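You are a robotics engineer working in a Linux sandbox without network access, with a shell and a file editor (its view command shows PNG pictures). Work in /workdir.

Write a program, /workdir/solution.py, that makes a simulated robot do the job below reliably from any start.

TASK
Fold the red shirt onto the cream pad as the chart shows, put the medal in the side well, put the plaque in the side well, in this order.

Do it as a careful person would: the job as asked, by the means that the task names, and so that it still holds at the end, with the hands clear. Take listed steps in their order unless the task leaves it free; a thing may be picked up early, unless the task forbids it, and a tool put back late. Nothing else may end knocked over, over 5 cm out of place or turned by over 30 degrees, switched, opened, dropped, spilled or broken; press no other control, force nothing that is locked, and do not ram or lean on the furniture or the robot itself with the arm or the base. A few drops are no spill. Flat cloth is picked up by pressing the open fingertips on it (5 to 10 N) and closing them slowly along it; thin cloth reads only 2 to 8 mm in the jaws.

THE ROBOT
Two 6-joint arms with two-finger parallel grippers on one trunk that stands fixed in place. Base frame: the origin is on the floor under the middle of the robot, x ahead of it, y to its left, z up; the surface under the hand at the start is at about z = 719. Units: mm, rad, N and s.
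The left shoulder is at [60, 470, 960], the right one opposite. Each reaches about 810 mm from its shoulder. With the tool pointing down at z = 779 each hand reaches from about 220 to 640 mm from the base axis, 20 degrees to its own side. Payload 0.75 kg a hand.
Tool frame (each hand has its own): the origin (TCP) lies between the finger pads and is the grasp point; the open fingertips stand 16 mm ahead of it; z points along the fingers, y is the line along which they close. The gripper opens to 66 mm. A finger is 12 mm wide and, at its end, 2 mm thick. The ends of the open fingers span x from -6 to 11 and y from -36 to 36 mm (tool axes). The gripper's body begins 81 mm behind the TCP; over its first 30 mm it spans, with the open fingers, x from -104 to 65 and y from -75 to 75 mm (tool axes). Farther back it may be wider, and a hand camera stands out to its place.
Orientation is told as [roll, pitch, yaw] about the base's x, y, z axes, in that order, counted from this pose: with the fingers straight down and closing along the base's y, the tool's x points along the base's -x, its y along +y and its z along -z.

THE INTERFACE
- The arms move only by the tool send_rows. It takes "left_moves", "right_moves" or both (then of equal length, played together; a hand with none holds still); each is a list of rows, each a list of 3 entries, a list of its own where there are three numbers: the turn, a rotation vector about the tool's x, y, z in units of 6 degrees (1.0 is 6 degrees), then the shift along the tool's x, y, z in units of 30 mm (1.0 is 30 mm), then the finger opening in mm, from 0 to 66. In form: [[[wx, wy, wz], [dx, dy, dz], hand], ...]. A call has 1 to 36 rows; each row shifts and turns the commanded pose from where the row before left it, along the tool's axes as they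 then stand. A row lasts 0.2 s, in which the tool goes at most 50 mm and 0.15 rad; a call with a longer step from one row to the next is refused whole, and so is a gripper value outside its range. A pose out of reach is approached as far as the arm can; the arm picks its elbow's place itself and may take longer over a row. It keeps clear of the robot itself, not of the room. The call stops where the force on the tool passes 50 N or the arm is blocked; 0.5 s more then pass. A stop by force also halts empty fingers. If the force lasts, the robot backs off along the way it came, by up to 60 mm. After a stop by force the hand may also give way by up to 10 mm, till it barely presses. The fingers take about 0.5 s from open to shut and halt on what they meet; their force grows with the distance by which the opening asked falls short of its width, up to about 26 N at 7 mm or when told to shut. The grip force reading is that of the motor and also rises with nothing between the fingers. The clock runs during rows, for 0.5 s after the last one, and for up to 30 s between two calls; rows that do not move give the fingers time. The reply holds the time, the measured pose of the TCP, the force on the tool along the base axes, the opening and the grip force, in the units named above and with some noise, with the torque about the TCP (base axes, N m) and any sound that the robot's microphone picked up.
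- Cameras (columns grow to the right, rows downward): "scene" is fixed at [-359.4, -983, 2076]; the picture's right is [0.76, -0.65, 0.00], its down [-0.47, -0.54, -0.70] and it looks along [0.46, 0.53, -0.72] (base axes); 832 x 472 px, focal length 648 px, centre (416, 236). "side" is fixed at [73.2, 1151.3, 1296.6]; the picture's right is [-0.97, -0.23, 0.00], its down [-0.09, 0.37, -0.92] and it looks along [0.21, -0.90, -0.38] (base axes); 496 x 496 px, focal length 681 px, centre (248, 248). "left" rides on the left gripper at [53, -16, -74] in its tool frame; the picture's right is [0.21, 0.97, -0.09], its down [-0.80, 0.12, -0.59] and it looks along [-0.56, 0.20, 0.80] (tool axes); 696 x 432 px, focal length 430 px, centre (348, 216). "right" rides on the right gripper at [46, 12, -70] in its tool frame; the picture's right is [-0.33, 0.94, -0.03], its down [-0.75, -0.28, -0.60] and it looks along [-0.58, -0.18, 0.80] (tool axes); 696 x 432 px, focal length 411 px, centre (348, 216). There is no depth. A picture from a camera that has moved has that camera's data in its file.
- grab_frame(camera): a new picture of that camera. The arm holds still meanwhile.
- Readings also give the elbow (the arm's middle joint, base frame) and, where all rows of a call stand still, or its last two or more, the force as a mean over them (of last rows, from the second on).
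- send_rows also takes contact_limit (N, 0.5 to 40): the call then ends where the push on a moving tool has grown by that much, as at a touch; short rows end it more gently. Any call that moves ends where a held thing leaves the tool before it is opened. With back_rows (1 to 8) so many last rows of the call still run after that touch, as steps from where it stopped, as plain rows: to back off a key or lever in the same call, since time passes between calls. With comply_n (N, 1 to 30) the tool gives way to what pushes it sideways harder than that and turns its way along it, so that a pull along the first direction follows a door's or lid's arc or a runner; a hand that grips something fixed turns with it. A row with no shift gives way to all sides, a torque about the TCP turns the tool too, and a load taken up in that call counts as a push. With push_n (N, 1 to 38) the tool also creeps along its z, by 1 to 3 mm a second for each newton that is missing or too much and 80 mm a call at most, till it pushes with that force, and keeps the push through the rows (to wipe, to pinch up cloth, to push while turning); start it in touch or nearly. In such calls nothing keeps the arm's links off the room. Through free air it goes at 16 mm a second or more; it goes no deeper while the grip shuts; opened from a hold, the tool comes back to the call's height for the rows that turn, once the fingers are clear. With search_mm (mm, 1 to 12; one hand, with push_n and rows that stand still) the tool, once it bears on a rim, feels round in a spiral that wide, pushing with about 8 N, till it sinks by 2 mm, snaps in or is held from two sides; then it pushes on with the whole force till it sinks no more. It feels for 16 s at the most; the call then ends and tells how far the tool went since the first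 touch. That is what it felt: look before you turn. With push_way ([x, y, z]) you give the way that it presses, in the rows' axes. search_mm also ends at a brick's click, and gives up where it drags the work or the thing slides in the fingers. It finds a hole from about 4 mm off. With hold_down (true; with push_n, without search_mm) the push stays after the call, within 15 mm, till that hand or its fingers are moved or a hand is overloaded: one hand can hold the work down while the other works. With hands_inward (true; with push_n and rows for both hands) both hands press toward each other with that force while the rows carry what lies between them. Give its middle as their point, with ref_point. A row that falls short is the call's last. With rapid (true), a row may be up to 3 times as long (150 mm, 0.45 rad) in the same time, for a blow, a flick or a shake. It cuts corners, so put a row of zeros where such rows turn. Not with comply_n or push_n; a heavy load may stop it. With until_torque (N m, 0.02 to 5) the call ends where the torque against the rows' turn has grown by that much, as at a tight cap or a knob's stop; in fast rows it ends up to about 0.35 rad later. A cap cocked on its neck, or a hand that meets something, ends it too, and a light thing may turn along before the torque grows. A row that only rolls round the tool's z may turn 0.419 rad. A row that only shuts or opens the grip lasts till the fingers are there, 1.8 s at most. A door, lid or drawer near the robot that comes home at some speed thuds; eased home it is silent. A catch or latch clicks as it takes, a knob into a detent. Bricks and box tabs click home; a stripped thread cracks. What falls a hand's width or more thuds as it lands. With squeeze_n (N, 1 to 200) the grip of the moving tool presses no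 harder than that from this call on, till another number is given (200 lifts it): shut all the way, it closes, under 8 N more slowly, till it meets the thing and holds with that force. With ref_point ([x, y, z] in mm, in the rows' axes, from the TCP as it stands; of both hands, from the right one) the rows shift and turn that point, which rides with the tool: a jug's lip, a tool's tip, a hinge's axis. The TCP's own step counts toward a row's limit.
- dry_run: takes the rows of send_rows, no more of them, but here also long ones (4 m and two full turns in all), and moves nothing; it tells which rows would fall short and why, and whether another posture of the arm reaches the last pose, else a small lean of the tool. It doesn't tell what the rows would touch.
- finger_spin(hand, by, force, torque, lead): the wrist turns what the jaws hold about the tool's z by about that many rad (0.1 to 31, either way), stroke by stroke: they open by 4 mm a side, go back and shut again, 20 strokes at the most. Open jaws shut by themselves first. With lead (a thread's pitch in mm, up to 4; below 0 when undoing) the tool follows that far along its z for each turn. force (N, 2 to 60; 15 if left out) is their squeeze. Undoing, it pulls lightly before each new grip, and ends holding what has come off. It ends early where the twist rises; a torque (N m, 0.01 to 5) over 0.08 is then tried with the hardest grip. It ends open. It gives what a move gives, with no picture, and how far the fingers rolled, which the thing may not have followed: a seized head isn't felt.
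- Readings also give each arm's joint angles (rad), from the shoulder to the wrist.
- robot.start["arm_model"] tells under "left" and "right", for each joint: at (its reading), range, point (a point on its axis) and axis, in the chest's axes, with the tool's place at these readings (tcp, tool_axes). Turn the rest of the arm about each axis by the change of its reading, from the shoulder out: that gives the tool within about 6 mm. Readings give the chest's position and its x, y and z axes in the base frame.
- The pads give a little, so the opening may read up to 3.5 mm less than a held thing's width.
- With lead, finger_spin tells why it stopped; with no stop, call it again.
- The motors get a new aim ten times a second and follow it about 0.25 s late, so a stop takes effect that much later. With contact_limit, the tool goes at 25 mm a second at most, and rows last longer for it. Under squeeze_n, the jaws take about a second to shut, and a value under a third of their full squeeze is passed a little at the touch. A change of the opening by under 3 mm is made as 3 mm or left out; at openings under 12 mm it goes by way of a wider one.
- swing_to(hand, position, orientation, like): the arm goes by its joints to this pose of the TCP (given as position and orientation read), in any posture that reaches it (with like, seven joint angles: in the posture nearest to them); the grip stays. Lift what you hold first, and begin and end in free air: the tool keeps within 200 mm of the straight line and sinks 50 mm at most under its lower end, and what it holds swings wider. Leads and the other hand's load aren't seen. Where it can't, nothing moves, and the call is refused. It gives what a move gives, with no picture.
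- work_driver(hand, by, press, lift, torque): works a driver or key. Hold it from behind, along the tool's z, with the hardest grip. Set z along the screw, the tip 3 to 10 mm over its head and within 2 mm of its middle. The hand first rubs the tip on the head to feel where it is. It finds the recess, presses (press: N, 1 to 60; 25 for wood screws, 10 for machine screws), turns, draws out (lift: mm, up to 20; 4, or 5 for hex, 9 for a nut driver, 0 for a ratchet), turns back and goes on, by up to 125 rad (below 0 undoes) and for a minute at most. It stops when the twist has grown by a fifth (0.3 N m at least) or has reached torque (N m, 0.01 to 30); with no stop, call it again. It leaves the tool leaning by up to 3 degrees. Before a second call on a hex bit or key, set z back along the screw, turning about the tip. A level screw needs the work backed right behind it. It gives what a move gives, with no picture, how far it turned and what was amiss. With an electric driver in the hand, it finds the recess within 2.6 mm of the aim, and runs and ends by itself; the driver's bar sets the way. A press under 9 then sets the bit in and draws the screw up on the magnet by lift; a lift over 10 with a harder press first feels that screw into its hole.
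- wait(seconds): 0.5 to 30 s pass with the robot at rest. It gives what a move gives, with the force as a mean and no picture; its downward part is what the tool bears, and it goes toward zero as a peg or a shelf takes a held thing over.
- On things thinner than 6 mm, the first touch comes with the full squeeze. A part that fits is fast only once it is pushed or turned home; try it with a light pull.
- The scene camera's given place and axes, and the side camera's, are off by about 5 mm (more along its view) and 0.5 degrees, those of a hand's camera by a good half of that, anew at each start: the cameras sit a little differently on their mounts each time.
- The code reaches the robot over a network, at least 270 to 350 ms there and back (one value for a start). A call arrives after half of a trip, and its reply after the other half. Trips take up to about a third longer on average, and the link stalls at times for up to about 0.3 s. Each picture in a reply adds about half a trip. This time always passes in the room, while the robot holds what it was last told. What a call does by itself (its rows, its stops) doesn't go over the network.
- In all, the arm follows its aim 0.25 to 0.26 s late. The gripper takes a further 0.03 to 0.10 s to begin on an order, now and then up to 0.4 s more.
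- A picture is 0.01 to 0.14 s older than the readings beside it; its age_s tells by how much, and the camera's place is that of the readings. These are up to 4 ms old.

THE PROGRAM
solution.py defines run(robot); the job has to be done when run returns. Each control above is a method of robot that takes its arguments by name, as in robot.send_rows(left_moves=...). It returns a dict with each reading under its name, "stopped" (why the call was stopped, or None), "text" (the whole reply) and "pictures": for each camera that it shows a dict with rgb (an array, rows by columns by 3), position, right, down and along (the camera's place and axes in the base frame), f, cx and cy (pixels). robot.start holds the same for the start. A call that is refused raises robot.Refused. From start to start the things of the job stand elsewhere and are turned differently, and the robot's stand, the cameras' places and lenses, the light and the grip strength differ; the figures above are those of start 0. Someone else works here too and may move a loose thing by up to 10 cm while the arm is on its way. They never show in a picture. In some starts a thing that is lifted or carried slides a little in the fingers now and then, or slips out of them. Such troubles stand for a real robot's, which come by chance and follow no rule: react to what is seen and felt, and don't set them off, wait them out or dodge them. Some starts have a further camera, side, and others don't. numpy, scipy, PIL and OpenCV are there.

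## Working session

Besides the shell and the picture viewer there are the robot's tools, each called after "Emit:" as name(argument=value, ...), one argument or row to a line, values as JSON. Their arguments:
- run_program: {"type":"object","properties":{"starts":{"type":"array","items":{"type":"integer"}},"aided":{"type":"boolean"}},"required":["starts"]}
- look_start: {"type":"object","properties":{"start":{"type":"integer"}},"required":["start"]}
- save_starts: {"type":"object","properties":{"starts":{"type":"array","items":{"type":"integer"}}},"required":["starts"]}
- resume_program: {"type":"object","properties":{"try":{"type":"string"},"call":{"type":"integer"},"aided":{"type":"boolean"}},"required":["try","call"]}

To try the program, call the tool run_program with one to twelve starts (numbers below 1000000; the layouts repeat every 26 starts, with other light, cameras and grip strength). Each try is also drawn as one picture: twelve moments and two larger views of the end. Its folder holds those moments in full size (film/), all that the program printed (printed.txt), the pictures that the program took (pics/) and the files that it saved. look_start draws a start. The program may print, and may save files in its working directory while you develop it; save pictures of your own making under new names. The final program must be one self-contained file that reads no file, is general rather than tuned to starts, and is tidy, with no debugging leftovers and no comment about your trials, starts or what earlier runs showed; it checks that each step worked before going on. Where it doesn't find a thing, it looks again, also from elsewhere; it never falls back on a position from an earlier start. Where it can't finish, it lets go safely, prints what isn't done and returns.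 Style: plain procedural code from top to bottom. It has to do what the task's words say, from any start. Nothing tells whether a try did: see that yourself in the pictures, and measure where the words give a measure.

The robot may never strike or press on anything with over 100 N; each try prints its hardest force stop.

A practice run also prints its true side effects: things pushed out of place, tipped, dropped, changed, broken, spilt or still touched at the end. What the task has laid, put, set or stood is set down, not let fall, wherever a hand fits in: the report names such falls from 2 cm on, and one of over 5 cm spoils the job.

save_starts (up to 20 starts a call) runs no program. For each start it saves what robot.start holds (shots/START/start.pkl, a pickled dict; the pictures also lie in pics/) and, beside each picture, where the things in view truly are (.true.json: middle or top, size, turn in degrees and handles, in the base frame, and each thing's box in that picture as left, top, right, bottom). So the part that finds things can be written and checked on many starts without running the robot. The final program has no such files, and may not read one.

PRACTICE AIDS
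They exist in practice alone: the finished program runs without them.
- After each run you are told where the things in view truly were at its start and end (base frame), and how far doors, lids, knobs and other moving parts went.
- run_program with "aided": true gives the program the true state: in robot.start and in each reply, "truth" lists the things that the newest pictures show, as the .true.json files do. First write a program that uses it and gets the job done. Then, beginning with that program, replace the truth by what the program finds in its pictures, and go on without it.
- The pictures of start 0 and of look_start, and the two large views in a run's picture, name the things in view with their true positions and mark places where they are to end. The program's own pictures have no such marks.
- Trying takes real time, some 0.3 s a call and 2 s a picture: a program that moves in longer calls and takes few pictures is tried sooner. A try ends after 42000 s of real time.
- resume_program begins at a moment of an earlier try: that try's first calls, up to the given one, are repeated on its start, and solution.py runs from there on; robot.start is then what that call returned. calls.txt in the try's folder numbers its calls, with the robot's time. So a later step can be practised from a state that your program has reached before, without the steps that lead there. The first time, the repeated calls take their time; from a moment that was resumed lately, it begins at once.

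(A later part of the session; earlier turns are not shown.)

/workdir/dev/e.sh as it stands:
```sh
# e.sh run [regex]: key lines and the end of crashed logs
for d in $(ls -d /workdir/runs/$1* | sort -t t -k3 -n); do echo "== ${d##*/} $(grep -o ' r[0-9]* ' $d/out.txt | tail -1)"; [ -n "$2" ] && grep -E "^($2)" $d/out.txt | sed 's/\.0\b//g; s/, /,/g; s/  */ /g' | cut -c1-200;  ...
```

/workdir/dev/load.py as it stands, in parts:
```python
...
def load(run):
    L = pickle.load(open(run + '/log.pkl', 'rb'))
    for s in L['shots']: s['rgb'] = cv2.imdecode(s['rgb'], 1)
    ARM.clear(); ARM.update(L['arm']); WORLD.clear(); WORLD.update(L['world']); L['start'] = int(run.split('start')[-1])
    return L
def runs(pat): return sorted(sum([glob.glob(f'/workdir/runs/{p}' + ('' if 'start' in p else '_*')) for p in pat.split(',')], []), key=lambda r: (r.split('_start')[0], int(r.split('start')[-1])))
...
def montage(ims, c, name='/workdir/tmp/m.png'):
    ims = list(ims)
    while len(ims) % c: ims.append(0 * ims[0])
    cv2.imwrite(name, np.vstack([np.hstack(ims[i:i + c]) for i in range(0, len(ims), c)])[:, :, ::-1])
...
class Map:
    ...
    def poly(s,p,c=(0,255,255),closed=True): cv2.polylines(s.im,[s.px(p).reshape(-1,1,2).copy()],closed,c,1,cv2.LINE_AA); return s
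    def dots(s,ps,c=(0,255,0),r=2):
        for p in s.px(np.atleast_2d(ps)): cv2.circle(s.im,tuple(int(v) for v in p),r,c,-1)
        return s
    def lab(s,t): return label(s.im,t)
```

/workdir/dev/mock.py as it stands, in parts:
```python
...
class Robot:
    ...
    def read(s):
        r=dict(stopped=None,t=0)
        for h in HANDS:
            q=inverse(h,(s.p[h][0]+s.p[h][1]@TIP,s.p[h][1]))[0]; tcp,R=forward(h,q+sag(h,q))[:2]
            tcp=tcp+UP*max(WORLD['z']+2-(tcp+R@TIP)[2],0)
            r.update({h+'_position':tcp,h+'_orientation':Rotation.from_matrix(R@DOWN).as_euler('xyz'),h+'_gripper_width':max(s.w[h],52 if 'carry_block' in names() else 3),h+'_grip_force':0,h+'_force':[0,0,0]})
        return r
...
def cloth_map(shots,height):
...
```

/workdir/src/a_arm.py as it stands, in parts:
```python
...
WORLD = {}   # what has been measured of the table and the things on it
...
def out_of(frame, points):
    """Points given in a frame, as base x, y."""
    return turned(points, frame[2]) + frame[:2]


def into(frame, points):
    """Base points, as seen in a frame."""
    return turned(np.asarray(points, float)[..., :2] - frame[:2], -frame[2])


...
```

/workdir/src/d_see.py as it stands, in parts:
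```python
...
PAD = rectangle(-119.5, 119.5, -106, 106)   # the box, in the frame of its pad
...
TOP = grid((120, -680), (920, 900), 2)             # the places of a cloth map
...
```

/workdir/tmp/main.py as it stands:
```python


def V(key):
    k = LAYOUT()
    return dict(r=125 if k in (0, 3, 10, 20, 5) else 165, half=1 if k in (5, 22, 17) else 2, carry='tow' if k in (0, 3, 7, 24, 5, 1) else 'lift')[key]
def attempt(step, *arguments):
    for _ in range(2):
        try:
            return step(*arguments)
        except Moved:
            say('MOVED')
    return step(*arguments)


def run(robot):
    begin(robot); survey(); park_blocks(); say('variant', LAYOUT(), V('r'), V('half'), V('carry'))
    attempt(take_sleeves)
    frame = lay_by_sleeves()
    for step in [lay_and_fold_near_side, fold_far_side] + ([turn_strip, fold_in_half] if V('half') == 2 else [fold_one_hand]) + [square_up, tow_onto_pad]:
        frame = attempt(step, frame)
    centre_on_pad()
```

Emit:
run_program(
  starts=[0,1,3,5,7,10,17,20,22,24],
  aided=true,
)

```text
start 0: the program ran to its end; ended at 300 s after 163 calls; force stops 0; side effects: none; picture: runs/044_start0/film.png
truly, at the start (base frame, mm): red shirt middle [338.0, -97.0, 741.0], its own corners (two of the hem, then the upper outer ends) [[286.0, -117.0, 722.0], [342.0, -92.0, 721.0], [366.0, -161.0, 720.0], [302.0, 21.0, 721.0]], the middle of its top edge [386.0, -65.0, 721.0], 22% lying open; medal middle [260.0, -348.0, 728.0], turned -116.0 degrees; side well top [426.0, 289.0, 725.0], turned -94.0 degrees; plaque middle [420.0, -305.0, 728.0], turned 114.0 degrees; shadow box middle [434.0, 399.0, 735.0], turned -94.0 degrees; folding chart middle [847.0, -248.0, 852.0], turned -98.0 degrees
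truly, at the end (base frame, mm): red shirt middle [444.0, 310.0, 750.0], its own corners (two of the hem, then the upper outer ends) [[494.0, 496.0, 739.0], [470.0, 330.0, 767.0], [446.0, 188.0, 720.0], [439.0, 229.0, 755.0]], the middle of its top edge [434.0, 258.0, 753.0], 34% lying open; medal middle [270.0, -481.0, 728.0], turned -97.0 degrees; side well top [426.0, 289.0, 725.0], turned -94.0 degrees; plaque middle [373.0, -496.0, 728.0], turned 83.0 degrees; spray bottle trigger middle [496.0, -743.0, 1084.0], turned to -0.0 degrees (shut 0.0, open 20.0); spray bottle middle [517.0, -772.0, 994.0], turned -54.0 degrees; shadow box middle [434.0, 399.0, 735.0], turned -94.0 degrees; pad middle [437.0, 442.0, 733.0]
truly, parts that move: spray bottle trigger turns from 0 (shut) to 20 (open) degrees: -0 at the start, -0 to -0 on the way, -0 at the end; white frame strut turns from 0 (shut) to 38 (open) degrees: 38.4 at the start, 38.4 to 38.4 on the way, 38.4 at the end

start 1: the program ran to its end; ended at 319 s after 170 calls; force stops 0; side effects: none; picture: runs/044_start1/film.png
truly, at the start (base frame, mm): red shirt middle [354.0, -26.0, 742.0], its own corners (two of the hem, then the upper outer ends) [[301.0, -45.0, 723.0], [358.0, -21.0, 722.0], [380.0, -91.0, 721.0], [321.0, 92.0, 721.0]], the middle of its top edge [403.0, 4.0, 722.0], 22% lying open; medal middle [426.0, -229.0, 730.0], turned -90.0 degrees; side well top [427.0, 333.0, 726.0], turned -92.0 degrees; plaque middle [267.0, -283.0, 729.0], turned 63.0 degrees
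truly, at the end (base frame, mm): red shirt middle [436.0, 463.0, 756.0], its own corners (two of the hem, then the upper outer ends) [[504.0, 524.0, 747.0], [487.0, 385.0, 755.0], [476.0, 386.0, 755.0], [498.0, 463.0, 745.0]], the middle of its top edge [483.0, 422.0, 757.0], 29% lying open; medal middle [268.0, -436.0, 730.0], turned -96.0 degrees; side well top [427.0, 333.0, 726.0], turned -92.0 degrees; plaque middle [375.0, -446.0, 729.0], turned 85.0 degrees; shadow box middle [430.0, 443.0, 736.0], turned -92.0 degrees; pad middle [431.0, 486.0, 734.0]; large picture frame middle [718.0, 471.0, 727.0], turned 87.0 degrees; grey frame glass middle [718.0, 471.0, 726.0], turned 87.0 degrees; spotted backing board middle [718.0, 471.0, 724.0], turned 87.0 degrees
truly, parts that move: white frame strut turns from 0 (shut) to 38 (open) degrees: 38.4 at the start, 38.4 to 38.4 on the way, 38.4 at the end

start 3: the program ran to its end; ended at 299 s after 167 calls; force stops 0; side effects: none; picture: runs/044_start3/film.png
truly, at the start (base frame, mm): red shirt middle [361.0, -196.0, 749.0], its own corners (two of the hem, then the upper outer ends) [[306.0, -208.0, 730.0], [366.0, -191.0, 729.0], [379.0, -263.0, 729.0], [342.0, -74.0, 729.0]], the middle of its top edge [413.0, -171.0, 729.0], 22% lying open; medal middle [348.0, -421.0, 736.0], turned -106.0 degrees; side well top [385.0, 168.0, 733.0], turned -92.0 degrees; plaque middle [464.0, -389.0, 736.0], turned -51.0 degrees; shadow box middle [389.0, 278.0, 743.0], turned -92.0 degrees; pad middle [391.0, 321.0, 741.0]
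truly, at the end (base frame, mm): red shirt middle [409.0, 199.0, 763.0], its own corners (two of the hem, then the upper outer ends) [[432.0, 364.0, 757.0], [434.0, 181.0, 755.0], [485.0, 88.0, 737.0], [414.0, 123.0, 765.0]], the middle of its top edge [402.0, 166.0, 769.0], 34% lying open; medal middle [292.0, -563.0, 736.0], turned -89.0 degrees; side well top [385.0, 168.0, 733.0], turned -92.0 degrees; plaque middle [395.0, -558.0, 736.0], turned -90.0 degrees; shadow box middle [389.0, 278.0, 743.0], turned -92.0 degrees; pad middle [391.0, 321.0, 741.0]; large picture frame middle [673.0, 390.0, 735.0], turned 94.0 degrees
truly, parts that move: white frame strut turns from 0 (shut) to 38 (open) degrees: 38.4 at the start, 38.4 to 38.4 on the way, 38.4 at the end; spray bottle trigger turns from 0 (shut) to 20 (open) degrees: -0 at the start, -0 to -0 on the way, -0 at the end

start 5: the program ran to its end; ended at 43 s after 24 calls; force stops 0; side effects: none; picture: runs/044_start5/film.png
truly, at the start (base frame, mm): red shirt middle [400.0, 58.0, 735.0], its own corners (two of the hem, then the upper outer ends) [[347.0, 41.0, 716.0], [405.0, 63.0, 715.0], [425.0, -7.0, 714.0], [370.0, 177.0, 715.0]], the middle of its top edge [450.0, 87.0, 715.0], 22% lying open; medal middle [268.0, -232.0, 723.0], turned -74.0 degrees; side well top [491.0, 334.0, 719.0], turned -103.0 degrees; plaque middle [396.0, -284.0, 722.0], turned -86.0 degrees
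truly, at the end (base frame, mm): red shirt middle [400.0, 58.0, 735.0], its own corners (two of the hem, then the upper outer ends) [[347.0, 41.0, 716.0], [405.0, 63.0, 715.0], [425.0, -7.0, 714.0], [370.0, 177.0, 715.0]], the middle of its top edge [450.0, 87.0, 715.0], 22% lying open; medal middle [268.0, -232.0, 723.0], turned -74.0 degrees; side well top [491.0, 334.0, 719.0], turned -103.0 degrees; plaque middle [396.0, -284.0, 722.0], turned -86.0 degrees; shadow box middle [516.0, 441.0, 729.0], turned -103.0 degrees; pad middle [526.0, 483.0, 727.0]
truly, parts that move: spray bottle trigger turns from 0 (shut) to 20 (open) degrees: -0 at the start, -0 to -0 on the way, -0 at the end; white frame strut turns from 0 (shut) to 38 (open) degrees: 38.4 at the start, 38.4 to 38.4 on the way, 38.4 at the end
crashed

start 7: the program ran to its end; ended at 359 s after 185 calls; force stops 0; side effects: none; picture: runs/044_start7/film.png
truly, at the start (base frame, mm): red shirt middle [350.0, 160.0, 738.0], its own corners (two of the hem, then the upper outer ends) [[295.0, 149.0, 719.0], [355.0, 165.0, 717.0], [367.0, 92.0, 717.0], [334.0, 282.0, 717.0]], the middle of its top edge [403.0, 183.0, 718.0], 22% lying open; medal middle [244.0, -200.0, 726.0], turned -119.0 degrees; side well top [393.0, 459.0, 722.0], turned -99.0 degrees; plaque middle [400.0, -154.0, 725.0], turned 161.0 degrees; shadow box middle [411.0, 568.0, 732.0], turned -99.0 degrees; pad middle [418.0, 611.0, 730.0]
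truly, at the end (base frame, mm): red shirt middle [411.0, 525.0, 750.0], its own corners (two of the hem, then the upper outer ends) [[487.0, 626.0, 744.0], [457.0, 456.0, 730.0], [369.0, 392.0, 722.0], [463.0, 488.0, 750.0]], the middle of its top edge [454.0, 441.0, 745.0], 35% lying open; medal middle [267.0, -313.0, 726.0], turned -99.0 degrees; side well top [393.0, 459.0, 722.0], turned -99.0 degrees; plaque middle [371.0, -327.0, 725.0], turned 82.0 degrees; spray bottle middle [560.0, -674.0, 991.0], turned -4.0 degrees; shadow box middle [411.0, 568.0, 732.0], turned -99.0 degrees; pad middle [418.0, 611.0, 730.0]; large picture frame middle [723.0, 580.0, 723.0], turned 85.0 degrees; grey frame glass middle [723.0, 580.0, 722.0], turned 85.0 degrees; spotted backing board middle [723.0, 580.0, 720.0], turned 85.0 degrees
truly, parts that move: white frame strut turns from 0 (shut) to 38 (open) degrees: 38.4 at the start, 38.4 to 38.4 on the way, 38.4 at the end

start 10: the program ran to its end; ended at 331 s after 172 calls; force stops 0; side effects: none; picture: runs/044_start10/film.png
truly, at the start (base frame, mm): red shirt middle [467.0, 54.0, 734.0], its own corners (two of the hem, then the upper outer ends) [[420.0, 24.0, 715.0], [470.0, 60.0, 714.0], [507.0, -3.0, 713.0], [408.0, 162.0, 714.0]], the middle of its top edge [507.0, 94.0, 714.0], 22% lying open; medal middle [409.0, -233.0, 723.0], turned -64.0 degrees; side well top [412.0, 411.0, 718.0], turned -70.0 degrees; plaque middle [588.0, -181.0, 721.0], turned 99.0 degrees; shadow box middle [374.0, 514.0, 728.0], turned -70.0 degrees; pad middle [359.0, 555.0, 726.0]
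truly, at the end (base frame, mm): red shirt middle [373.0, 576.0, 752.0], its own corners (two of the hem, then the upper outer ends) [[443.0, 613.0, 732.0], [438.0, 550.0, 732.0], [413.0, 598.0, 749.0], [420.0, 629.0, 731.0]], the middle of its top edge [444.0, 586.0, 752.0], 21% lying open; medal middle [385.0, -369.0, 723.0], turned -81.0 degrees; side well top [412.0, 411.0, 718.0], turned -70.0 degrees; plaque middle [493.0, -352.0, 721.0], turned -80.0 degrees; pad middle [359.0, 555.0, 726.0]; shadow box middle [374.0, 514.0, 728.0], turned -70.0 degrees; large picture frame middle [631.0, 635.0, 719.0], turned 102.0 degrees; grey frame glass middle [631.0, 635.0, 719.0], turned 102.0 degrees; spotted backing board middle [631.0, 635.0, 717.0], turned 102.0 degrees
truly, parts that move: spray bottle trigger turns from 0 (shut) to 20 (open) degrees: -0 at the start, -0 to -0 on the way, -0 at the end; white frame strut turns from 0 (shut) to 38 (open) degrees: 38.4 at the start, 38.4 to 38.4 on the way, 38.4 at the end

start 17: the program ran to its end; ended at 121 s after 70 calls; force stops 0; side effects: shirt is still touched; picture: runs/044_start17/film.png
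truly, at the start (base frame, mm): red shirt middle [491.0, 34.0, 747.0], its own corners (two of the hem, then the upper outer ends) [[458.0, -11.0, 728.0], [492.0, 41.0, 727.0], [550.0, -4.0, 726.0], [397.0, 113.0, 727.0]], the middle of its top edge [514.0, 87.0, 727.0], 22% lying open; medal middle [444.0, -271.0, 736.0], turned -47.0 degrees; side well top [402.0, 383.0, 731.0], turned -73.0 degrees; plaque middle [649.0, -212.0, 734.0], turned 84.0 degrees
truly, at the end (base frame, mm): red shirt middle [467.0, 59.0, 757.0], its own corners (two of the hem, then the upper outer ends) [[419.0, 9.0, 727.0], [496.0, 15.0, 727.0], [578.0, -125.0, 733.0], [419.0, 226.0, 899.0]], the middle of its top edge [549.0, 126.0, 727.0], 39% lying open; medal middle [462.0, -379.0, 736.0], turned -78.0 degrees; plaque middle [564.0, -354.0, 734.0], turned -74.0 degrees; shadow box middle [370.0, 489.0, 741.0], turned -73.0 degrees; pad middle [358.0, 530.0, 739.0]
truly, parts that move: spray bottle trigger turns from 0 (shut) to 20 (open) degrees: -0 at the start, -0 to -0 on the way, -0 at the end
crashed

start 20: the program ran to its end; ended at 315 s after 163 calls; force stops 0; side effects: none; picture: runs/044_start20/film.png
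truly, at the start (base frame, mm): red shirt middle [392.0, -164.0, 735.0], its own corners (two of the hem, then the upper outer ends) [[336.0, -162.0, 716.0], [398.0, -161.0, 715.0], [392.0, -234.0, 714.0], [406.0, -42.0, 715.0]], the middle of its top edge [449.0, -155.0, 715.0], 22% lying open; medal middle [351.0, -366.0, 722.0], turned -94.0 degrees; side well top [519.0, 235.0, 719.0], turned -101.0 degrees; plaque middle [482.0, -394.0, 721.0], turned 78.0 degrees
truly, at the end (base frame, mm): red shirt middle [585.0, 379.0, 751.0], its own corners (two of the hem, then the upper outer ends) [[627.0, 380.0, 733.0], [608.0, 348.0, 733.0], [651.0, 341.0, 779.0], [664.0, 388.0, 742.0]], the middle of its top edge [620.0, 337.0, 755.0], 28% lying open; medal middle [261.0, -518.0, 722.0], turned -104.0 degrees; side well top [519.0, 235.0, 719.0], turned -101.0 degrees; plaque middle [360.0, -542.0, 721.0], turned 77.0 degrees; shadow box middle [540.0, 344.0, 729.0], turned -101.0 degrees; pad middle [548.0, 386.0, 727.0]; large picture frame middle [824.0, 319.0, 720.0], turned 79.0 degrees; grey frame glass middle [824.0, 319.0, 720.0], turned 79.0 degrees; spotted backing board middle [824.0, 319.0, 718.0], turned 79.0 degrees; spray bottle trigger middle [499.0, -798.0, 1078.0], turned to -0.0 degrees (shut 0.0, open 20.0)
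truly, parts that move: spray bottle trigger turns from 0 (shut) to 20 (open) degrees: -0 at the start, -0 to -0 on the way, -0 at the end

start 22: the program ran to its end; ended at 286 s after 154 calls; force stops 0; side effects: none; picture: runs/044_start22/film.png
truly, at the start (base frame, mm): red shirt middle [394.0, -115.0, 747.0], its own corners (two of the hem, then the upper outer ends) [[340.0, -129.0, 728.0], [399.0, -110.0, 727.0], [415.0, -181.0, 727.0], [371.0, 6.0, 727.0]], the middle of its top edge [446.0, -88.0, 727.0], 22% lying open; medal middle [222.0, -353.0, 735.0], turned -83.0 degrees; side well top [433.0, 174.0, 731.0], turned -95.0 degrees; plaque middle [333.0, -424.0, 735.0], turned 118.0 degrees; shadow box middle [442.0, 284.0, 741.0], turned -95.0 degrees
truly, at the end (base frame, mm): red shirt middle [470.0, 320.0, 766.0], its own corners (two of the hem, then the upper outer ends) [[536.0, 372.0, 747.0], [493.0, 271.0, 747.0], [550.0, 375.0, 764.0], [517.0, 267.0, 760.0]], the middle of its top edge [544.0, 268.0, 749.0], 22% lying open; medal middle [275.0, -518.0, 735.0], turned 79.0 degrees; side well top [433.0, 174.0, 731.0], turned -95.0 degrees; plaque middle [383.0, -537.0, 735.0], turned 80.0 degrees; shadow box middle [442.0, 284.0, 741.0], turned -95.0 degrees; pad middle [446.0, 327.0, 739.0]; large picture frame middle [736.0, 370.0, 733.0], turned 83.0 degrees; grey frame glass middle [736.0, 370.0, 732.0], turned 83.0 degrees; spray bottle middle [470.0, -823.0, 1000.0], turned -76.0 degrees; spotted backing board middle [736.0, 370.0, 730.0], turned 83.0 degrees

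start 24: the program ran to its end; ended at 308 s after 163 calls; force stops 0; side effects: none; picture: runs/044_start24/film.png
truly, at the start (base frame, mm): red shirt middle [517.0, 45.0, 735.0], its own corners (two of the hem, then the upper outer ends) [[466.0, 22.0, 716.0], [521.0, 51.0, 715.0], [549.0, -17.0, 715.0], [473.0, 160.0, 715.0]], the middle of its top edge [563.0, 80.0, 715.0], 22% lying open; medal middle [389.0, -242.0, 722.0], turned -114.0 degrees; side well top [562.0, 307.0, 719.0], turned -93.0 degrees; plaque middle [538.0, -277.0, 722.0], turned -96.0 degrees
truly, at the end (base frame, mm): red shirt middle [576.0, 337.0, 744.0], its own corners (two of the hem, then the upper outer ends) [[628.0, 536.0, 738.0], [610.0, 360.0, 752.0], [617.0, 222.0, 719.0], [568.0, 246.0, 747.0]], the middle of its top edge [561.0, 281.0, 747.0], 35% lying open; medal middle [329.0, -434.0, 722.0], turned 173.0 degrees; side well top [562.0, 307.0, 719.0], turned -93.0 degrees; plaque middle [432.0, -444.0, 722.0], turned -94.0 degrees; shadow box middle [568.0, 417.0, 729.0], turned -93.0 degrees; pad middle [570.0, 460.0, 727.0]; large picture frame middle [833.0, 464.0, 721.0], turned 87.0 degrees; grey frame glass middle [833.0, 464.0, 720.0], turned 87.0 degrees; spotted backing board middle [833.0, 464.0, 718.0], turned 87.0 degrees
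truly, parts that move: white frame strut turns from 0 (shut) to 38 (open) degrees: 38.5 at the start, 38.5 to 38.5 on the way, 38.5 at the end
```

```bash
cd /workdir; sh dev/e.sh 044 'MOVED' | grep -v "^==.* r[0-9]"; cat > dev/h.py <<'E'
# h.py runs stage-regex cols size : cropped mosaics (auto scale) of the see_cloth groups whose stage matches
exec(open('/workdir/dev/load.py').read())
import re
a=sys.argv; ims=[]; S=int(a[4])
for r in runs(a[1]):
    L=load(r); G=[]; last=None
    for s in L['shots']:
        if 'see_cloth' in s['stage']:
            if last is None or last['stage']!=s['stage'] or s['n']-last['n']>4: G.append([])
            G[-1].append(s); last=s
        else: last=None
    G=[g for g in G if re.search(a[2],g[0]['stage'])]
    for g in eval('G['+(a[5] if len(a)>5 else ':')+']'):
        t=g[-1]['truth'].get('red shirt'); WORLD.update(g[-1]['world']); P=TOP[cloth_map(g,10)[0]]
        if not len(P): continue
        c=(P.min(0)+P.max(0))/2; half=max(np.ptp(P,axis=0).max()/2+15,160); h=35 if into(WORLD['pad'],c)[1]>-150 else 8
        m=Map(g,c-half,c+half-.01,2*half/S,h).poly(out_of(WORLD['pad'],PAD))
        if t: m.dots(t['own_corners']+[t['neck']])
        ims.append(m.lab('%d #%d %s'%(L['start'],g[-1]['n'],g[0]['stage'].split('/')[0][:12])))
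montage(ims,int(a[3])); print(len(ims))
E
python3 dev/h.py 044 'side|turn_strip|half|one_hand' 8 250
```

```text
== 044_start5  r 
REFUSED row 5 steps farther than a row can; nothing moved
#23 t41 r59 park_blocks/carry_block/swing | r [ 321 -256  329] e[0 0 1] F[2 0 2] w66.0 | l [332 420 288] e[2 0 1] F[ 2 -1  1] w66.0 
<run_path>.Trouble: a move was refused: row 5 steps farther than a row can; nothing moved
== 044_start17  r 
#70 shot 25 right take_sleeves S [[419,9,727],[496,15,727],[578,-125,733],[419,226,899],[549,126,727]] top 911
B [  50.16 -159.31] [106.45  -5.04] [[-65.0, 14.0], [11.0, -1.0], [53.0, -157.0], [-7.0, 223.0], [92.0, 92.0]]
<run_path>.Trouble: a place to grip is out of reach
31
```

View /workdir/tmp/m.png

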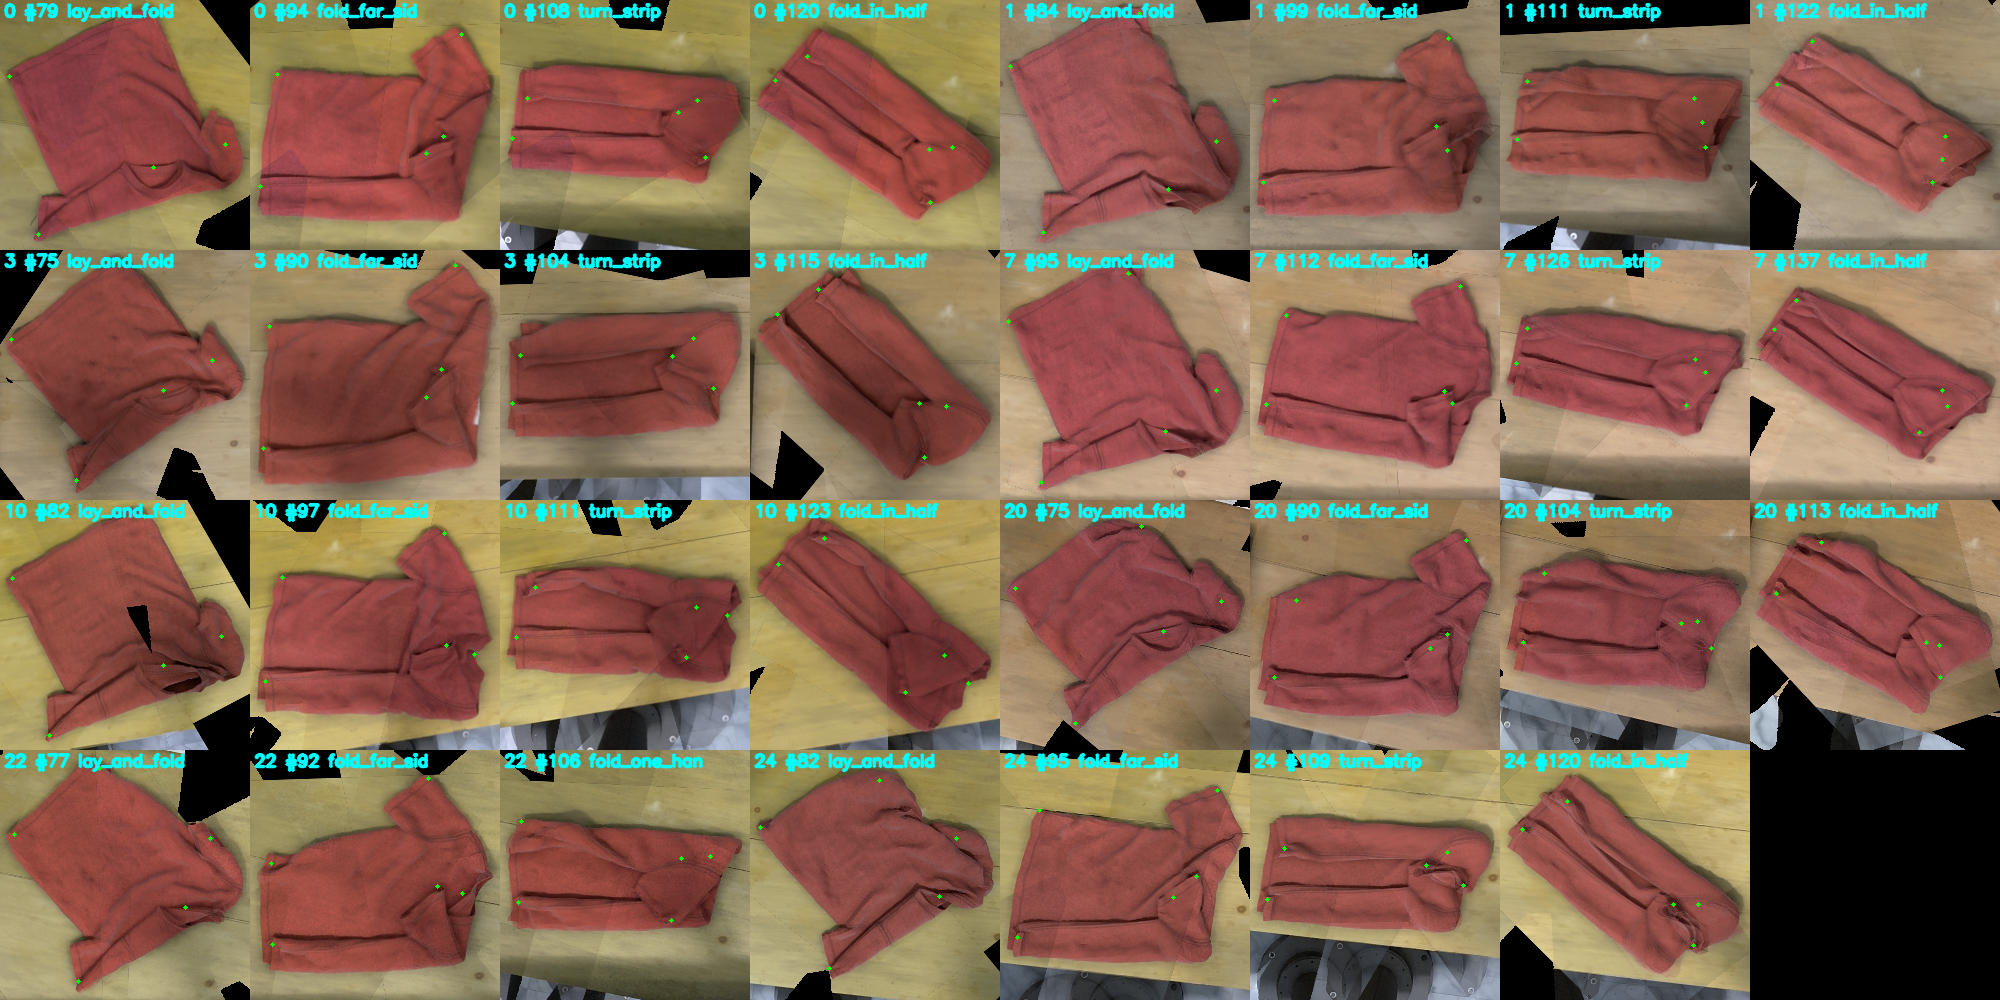

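```bash
cd /workdir && ls && wc -l src/*.py tmp/main.py dev/hooks.py && cat src/a_arm.py
```

```text
__pycache__
dev
pics
runs
shots
solution.py
src
start0
tmp
  335 src/a_arm.py
   55 src/b_cam.py
  167 src/c_cal.py
  208 src/d_see.py
  115 src/e_blocks.py
  250 src/f_cloth.py
  136 src/g_pack.py
   21 tmp/main.py
   53 dev/hooks.py
 1340 total
"""Fold the red shirt onto the pad of the shadow box, then put the medal and the plaque in its side well.

Lengths are in mm, angles in rad. A pose is (fingertip position, tool axes, finger opening).
A frame is (x, y, angle) on the table. The shirt's own frame has u across the body and v from hem to collar.
"""
import itertools

import cv2
import numpy as np
from scipy import ndimage
from scipy.optimize import least_squares
from scipy.spatial import cKDTree
from scipy.spatial.transform import Rotation

HANDS = ('left', 'right')
SIDE = {'left': 1.0, 'right': -1.0}
QUARTER = np.pi / 2
UP = np.array([0.0, 0.0, 1.0])
DOWN = np.diag([-1.0, 1.0, -1.0])
TIP = np.array([2.5, 0.0, 16.0])
TABLE_Z = 719.0   # nominal; the calibration measures it
DECK = np.array([170.0, 835.0])   # x and z of the front edge of the deck that the arms stand on
FRICTION = np.radians([0.21, 0.72, 0.5, 0.15, 0.12, 0.4])   # by how much each joint trails its command
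SAG = np.radians([0, 0.15, 0.125, 0.65, 0.6, 0])            # give of each joint per N m
HAND_BALLS = np.array([[0, 0, 0, 30], [0, 0, -50, 50], [0, 38, -97, 40], [0, -38, -97, 40], [-65, 0, -100, 45],
                       [35, 0, -95, 35], [0, 0, -150, 50], [0, 0, -200, 50]], float)
HAND_CORNERS = np.array([[x, side * y, z] for x, y, z in ((0, 40, 0), (22, 75, -97), (-25, 75, -97), (65, 35, -80),
                                                          (-106, 25, -105)) for side in (1, -1)], float)

STATE = {}   # the robot and its latest readings
ARM = {}     # for each hand: its command, its aim and its calibration
WORLD = {}   # what has been measured of the table and the things on it


class Trouble(Exception):
    """A step did not work."""


class Moved(Trouble):
    """A thing is no longer where it was seen."""


# ---------------------------------------------------------------- geometry

def rot(vector):
    return cv2.Rodrigues(np.array(vector, float))[0]


def rotvec(matrix):
    return Rotation.from_matrix(matrix).as_rotvec()


def unit(vector):
    return np.asarray(vector, float) / max(np.linalg.norm(vector), 1e-9)


def wrap(angle, period=2 * np.pi):
    return (angle + period / 2) % period - period / 2


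def heading(vector):
    return np.arctan2(vector[1], vector[0])


def turned(points, angle):
    c, s = np.cos(angle), np.sin(angle)
    return np.asarray(points, float)[..., :2] @ np.array([[c, s], [-s, c]])


def out_of(frame, points):
    """Points given in a frame, as base x, y."""
    return turned(points, frame[2]) + frame[:2]


def into(frame, points):
    """Base points, as seen in a frame."""
    return turned(np.asarray(points, float)[..., :2] - frame[:2], -frame[2])


def over(xy, height=0.0):
    return np.array([xy[0], xy[1], WORLD['z'] + height])


# ---------------------------------------------------------------- arm model

def shoulder(hand):
    return np.array([60.0, 470.0 * SIDE[hand], 960.0])


def bearing(hand, point):
    return heading(np.asarray(point)[:2] - shoulder(hand)[:2])


def reach(hand, points):
    return np.linalg.norm(np.asarray(points)[..., :2] - shoulder(hand)[:2], axis=-1)


def forward(hand, q):
    """TCP, tool axes, joint axes and joint places at these joint angles."""
    base, R = shoulder(hand), rot([0, 0, q[0]])
    axes = [UP, R[:, 1], R[:, 1]]
    elbow = base + R @ rot([0, q[1], 0]) @ [60, 0, 300]
    R = R @ rot([0, q[1] + q[2], 0])
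    wrist = elbow + 300 * R[:, 2]
    axes.append(R[:, 2])
    R = R @ rot([0, 0, q[3]])
    axes.append(R[:, 1])
    R = R @ rot([0, q[4], 0]) @ rot([0, 0, q[5]])
    axes.append(R[:, 2])
    return wrist + 200 * R[:, 2], R, np.array(axes), np.array([base, base, elbow, wrist, wrist, wrist])


def inverse(hand, pose):
    """Joint angles for a pose, and how far they stay within their limits."""
    R = pose[1]
    wrist = pose[0] - R @ TIP - 200 * R[:, 2] - shoulder(hand)
    swing_angle, radius, distance = heading(wrist), np.hypot(*wrist[:2]), np.linalg.norm(wrist)
    upper = np.arctan2(radius, wrist[2]) - np.arccos(min((3600 + distance ** 2) / (611.88 * distance), 1))
    fore = np.arctan2(radius - 305.94 * np.sin(upper), wrist[2] - 305.94 * np.cos(upper))
    M = (rot([0, 0, swing_angle]) @ rot([0, fore, 0])).T @ R
    k = 1.0 if M[0, 2] >= 0 else -1.0
    q = np.array([swing_angle, upper - 0.1974, fore - upper + 0.1974, np.arctan2(k * M[1, 2], k * M[0, 2]),
                  k * np.arccos(np.clip(M[2, 2], -1, 1)), np.arctan2(k * M[2, 1], -k * M[2, 0])])
    return q, min(1.2217 - q[1], (597 - distance) / 150, 3.1 - q[2], 1.3 - abs(q[3]), 2.199 - q[4], q[4] + 1.8,
                  3.05 - abs(q[5]))


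def pose_at(hand, q):
    tcp, R = forward(hand, q)[:2]
    return tcp + R @ TIP, R


def sag(hand, q):
    _, R, axes, places = forward(hand, q)
    links = [((places[1] + places[2]) / 2, 0.8), ((places[2] + places[3]) / 2, 0.75), (places[3] + 80 * R[:, 2], 1.0)]
    return SAG * [sum(mass * np.cross(centre - places[k], -9.81e-3 * UP) @ axes[k]
                      for centre, mass in links[min(max(k - 1, 0), 2):]) for k in range(6)]


def arm_gap(angles):
    """Least distance between the two arms, modelled as balls."""
    balls = []
    for hand in HANDS:
        tcp, R, _, places = forward(hand, angles[hand])
        balls.append(np.vstack([np.c_[tcp + HAND_BALLS[:, :3] @ R.T, HAND_BALLS[:, 3]],
                                np.c_[np.linspace(places[2], places[3], 6)[:5], [45.0] * 5]]))
    a, b = balls
    return (np.linalg.norm(a[:, None, :3] - b[None, :, :3], axis=2) - a[:, None, 3] - b[None, :, 3]).min()


def tool_axes(yaw, tilt=0.0, toward=0.0):
    """Fingers down, closing across the direction yaw, and then tilted to point toward a direction."""
    return rot(np.array([np.sin(toward), -np.cos(toward), 0]) * tilt) @ rot([0, 0, yaw]) @ DOWN


def yaw_of(pose):
    z = pose[1][:, 2]
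    upright = rot(unit(np.cross(z, -UP)) * np.arccos(np.clip(-z[2], -1, 1))) @ pose[1] @ DOWN
    return heading(upright[:, 0])


def deck_gap(pose):
    return ((pose[0] + HAND_CORNERS @ pose[1].T)[:, ::2] - DECK).max(1).min()


def feasible(hand, pose):
    return inverse(hand, pose)[1] > 0.06 and deck_gap(pose) > 15


def within_reach(hand, pose, spare=0.06):
    """The pose, with the tool leaning as far as the deck and the arm need, or else drawn toward the shoulder."""
    way = bearing(hand, pose[0])
    for _ in range(30):
        if deck_gap(pose) > 250 * spare:
            break
        pose = pose[0], rot([0, 0.025, 0]) @ pose[1], pose[2]
    for short in range(0, 200, 10):
        point = pose[0] - short * np.array([np.cos(way), np.sin(way), 0])
        for tilt in np.arange(0, 1.7, 0.025):
            R = rot(np.array([np.sin(way), -np.cos(way), 0]) * tilt) @ pose[1]
            if inverse(hand, (point, R))[1] > spare:
                return point, R, pose[2]
    raise Trouble('a place is out of reach')


def at(hand, xy, height, yaw, opening=0.0, lean=0.2):
    """Pose at a height over the table."""
    way = bearing(hand, xy)
    yaw = way + np.clip(wrap(yaw - way), -2.9, 2.9)
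    return within_reach(hand, (over(xy, height), tool_axes(yaw, lean, way), opening))


def level(hand, xy, yaw, opening, slack=0.8, lean=0.15):
    """Pose with both fingertips on the table, its yaw as near to the wish as the reach allows."""
    options = sorted(itertools.product(np.arange(-0.6, 0.95, 0.04), np.arange(-slack, slack + 0.01, 0.1)),
                     key=lambda option: abs(option[0] - lean) + 0.3 * abs(option[1]))
    for tilt, turn in options:
        outward = np.sign(np.cos(yaw + turn - bearing(hand, xy)))
        pose = over(xy), tool_axes(yaw + turn, outward * tilt, yaw + turn), opening
        if feasible(hand, pose):
            return pose
    raise Trouble('a place to grip is out of reach')


def raised(pose, height, opening=None):
    return pose[0] + height * UP, pose[1], pose[2] if opening is None else opening


# ---------------------------------------------------------------- moving

def read_pose(hand):
    readings = STATE['readings']
    R = Rotation.from_euler('xyz', readings[hand + '_orientation']).as_matrix() @ DOWN
    return np.array(readings[hand + '_position'], float) + R @ TIP, R


def true_pose(hand):
    return pose_at(hand, inverse(hand, read_pose(hand))[0] + ARM[hand]['error'][:6])


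def other(hand):
    return HANDS[hand == 'left']


def width(hand):
    return STATE['readings'][hand + '_gripper_width']


def aim(hand):
    return ARM[hand]['aim']


def synchronise(hand, opening):
    """Take the command and the aim from where the arm stands."""
    q = inverse(hand, read_pose(hand))[0]
    ARM[hand].update(command=forward(hand, q - sag(hand, q))[:2], aim=(*true_pose(hand), opening), play=np.zeros(6),
                     trim=np.zeros(3))


def trim(hands):
    """Make up, till the next swing, for how far the free hands rest off their aims."""
    for hand in hands:
        ARM[hand]['trim'] = ARM[hand]['trim'] + aim(hand)[0] - true_pose(hand)[0]


def rows_for(hand, path):
    """Rows that lead the fingertips along a path despite sag and friction, and the arm's state after them."""
    arm, rows = dict(ARM[hand]), []
    before = inverse(hand, arm['aim'])[0]
    for pose in path:
        pose = within_reach(hand, pose, 0.03)
        q = inverse(hand, pose)[0]
        play = np.clip(arm['play'] + (q - before) / 0.004, -1, 1)
        tcp, R = forward(hand, q - arm['error'][:6] - sag(hand, q) + FRICTION * play)[:2]
        tcp, (last_tcp, last_R) = tcp + arm['trim'], arm['command']
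        rows.append([(rotvec(last_R.T @ R) / np.radians(6)).tolist(), (last_R.T @ (tcp - last_tcp) / 30).tolist(),
                     float(pose[2])])
        arm.update(command=(tcp, R), aim=pose, play=play)
        before = q
    return rows, arm


def follow(paths, **options):
    """Play equally long paths of poses, one for each hand that moves."""
    robot = STATE['robot']
    while any(paths.values()):
        plans = {hand: rows_for(hand, path[:36]) for hand, path in paths.items()}
        moves = {hand + '_moves': rows for hand, (rows, _) in plans.items()}
        rapid = any(np.linalg.norm(turn) > 1.41 or np.linalg.norm(shift) > 1.65
                    for rows in moves.values() for turn, shift, _ in rows)
        try:
            reply = STATE['readings'] = robot.send_rows(**moves, **options, rapid=rapid)
        except robot.Refused as refusal:
            raise Trouble(f'a move was refused: {refusal}')
        for hand, (_, arm) in plans.items():
            ARM[hand].update(arm)
        for hand in paths:
            if reply['stopped'] or any(key.startswith(hand + ' hand out of reach') for key in reply):
                synchronise(hand, 0.0 if reply[hand + '_grip_force'] > 5 else min(width(hand), 66.0))
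        if reply['stopped']:
            raise Trouble(f'a move was stopped: {reply["stopped"]}')
        paths = {hand: path[36:] for hand, path in paths.items()}
        if any(paths.values()):
            link = lines([{hand: path[0] for hand, path in paths.items()}], 45.0)
            paths = {hand: link[hand] + path[1:] for hand, path in paths.items()}


def lines(stations, step):
    """Paths along straight lines through stations, each a pose for every hand that moves."""
    paths = {hand: [aim(hand)] for hand in stations[0]}
    for station in stations:
        legs = {hand: (paths[hand][-1], pose[0] - paths[hand][-1][0], rotvec(paths[hand][-1][1].T @ pose[1]))
                for hand, pose in station.items()}
        count = int(np.ceil(max(max(np.linalg.norm(shift) / step, np.linalg.norm(turn[:2]) / 0.12, abs(turn[2]) / 0.25,
                                    1e-3) for _, shift, turn in legs.values())))
        for hand, (start, shift, turn) in legs.items():
            paths[hand] += [(start[0] + shift * t, start[1] @ rot(turn * t), station[hand][2])
                            for t in np.arange(1, count + 1) / count]
    return {hand: path[1:] for hand, path in paths.items()}


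def move(*stations, step=35.0, **options):
    follow(lines(stations, step), **options)


def rest(hand):
    return np.array([330, 420 * SIDE[hand], 1000.0]), tool_axes(-0.2 * SIDE[hand]), aim(hand)[2]


def swing(goals):
    """Go through free air by the joints, in an order that keeps the arms apart."""
    def clearance(legs):
        now, gaps = {hand: inverse(hand, aim(hand))[0] for hand in HANDS}, []
        for leg in legs:
            then = {**now, **{hand: inverse(hand, pose)[0] for hand, pose in leg.items()}}
            gaps += [arm_gap({hand: now[hand] + (then[hand] - now[hand]) * t for hand in HANDS})
                     for t in np.linspace(0, 1, 15)]
            now = then
        return min(min(gaps) - min(30, gaps[0] - 3, gaps[-1] - 3 if len(goals) == 2 else 30), 0)

    singly = [{hand: pose} for hand, pose in goals.items()]
    orders = [[goals], singly, singly[::-1]]
    empty = [hand for hand in HANDS if aim(hand)[2] > 0 or width(hand) < 0.4]
    orders += [[{hand: rest(hand)}] + legs for hand in empty for legs in (singly, singly[::-1])]
    orders += [[{hand: rest(hand) for hand in empty}, goals]] if empty else []
    for leg in next((legs for legs in orders if clearance(legs) == 0), None) or max(orders, key=clearance):
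        ends = {hand: (inverse(hand, aim(hand))[0], inverse(hand, pose)[0]) for hand, pose in leg.items()}
        count = 1 + int(max(np.max(np.abs(b - a) / [0.12, 0.12, 0.12, 0.2, 0.2, 0.3]) for a, b in ends.values()))
        paths = {hand: [] for hand in leg}
        for hand, (a, b) in ends.items():
            floor, ARM[hand]['trim'] = min(aim(hand)[0][2], leg[hand][0][2]), np.zeros(3)
            for t in np.arange(1, count + 1) / count:
                point, R = pose_at(hand, a + (b - a) * t)
                paths[hand].append((point + max(floor - point[2], 0) * UP, R, leg[hand][2]))
        follow(paths)
```

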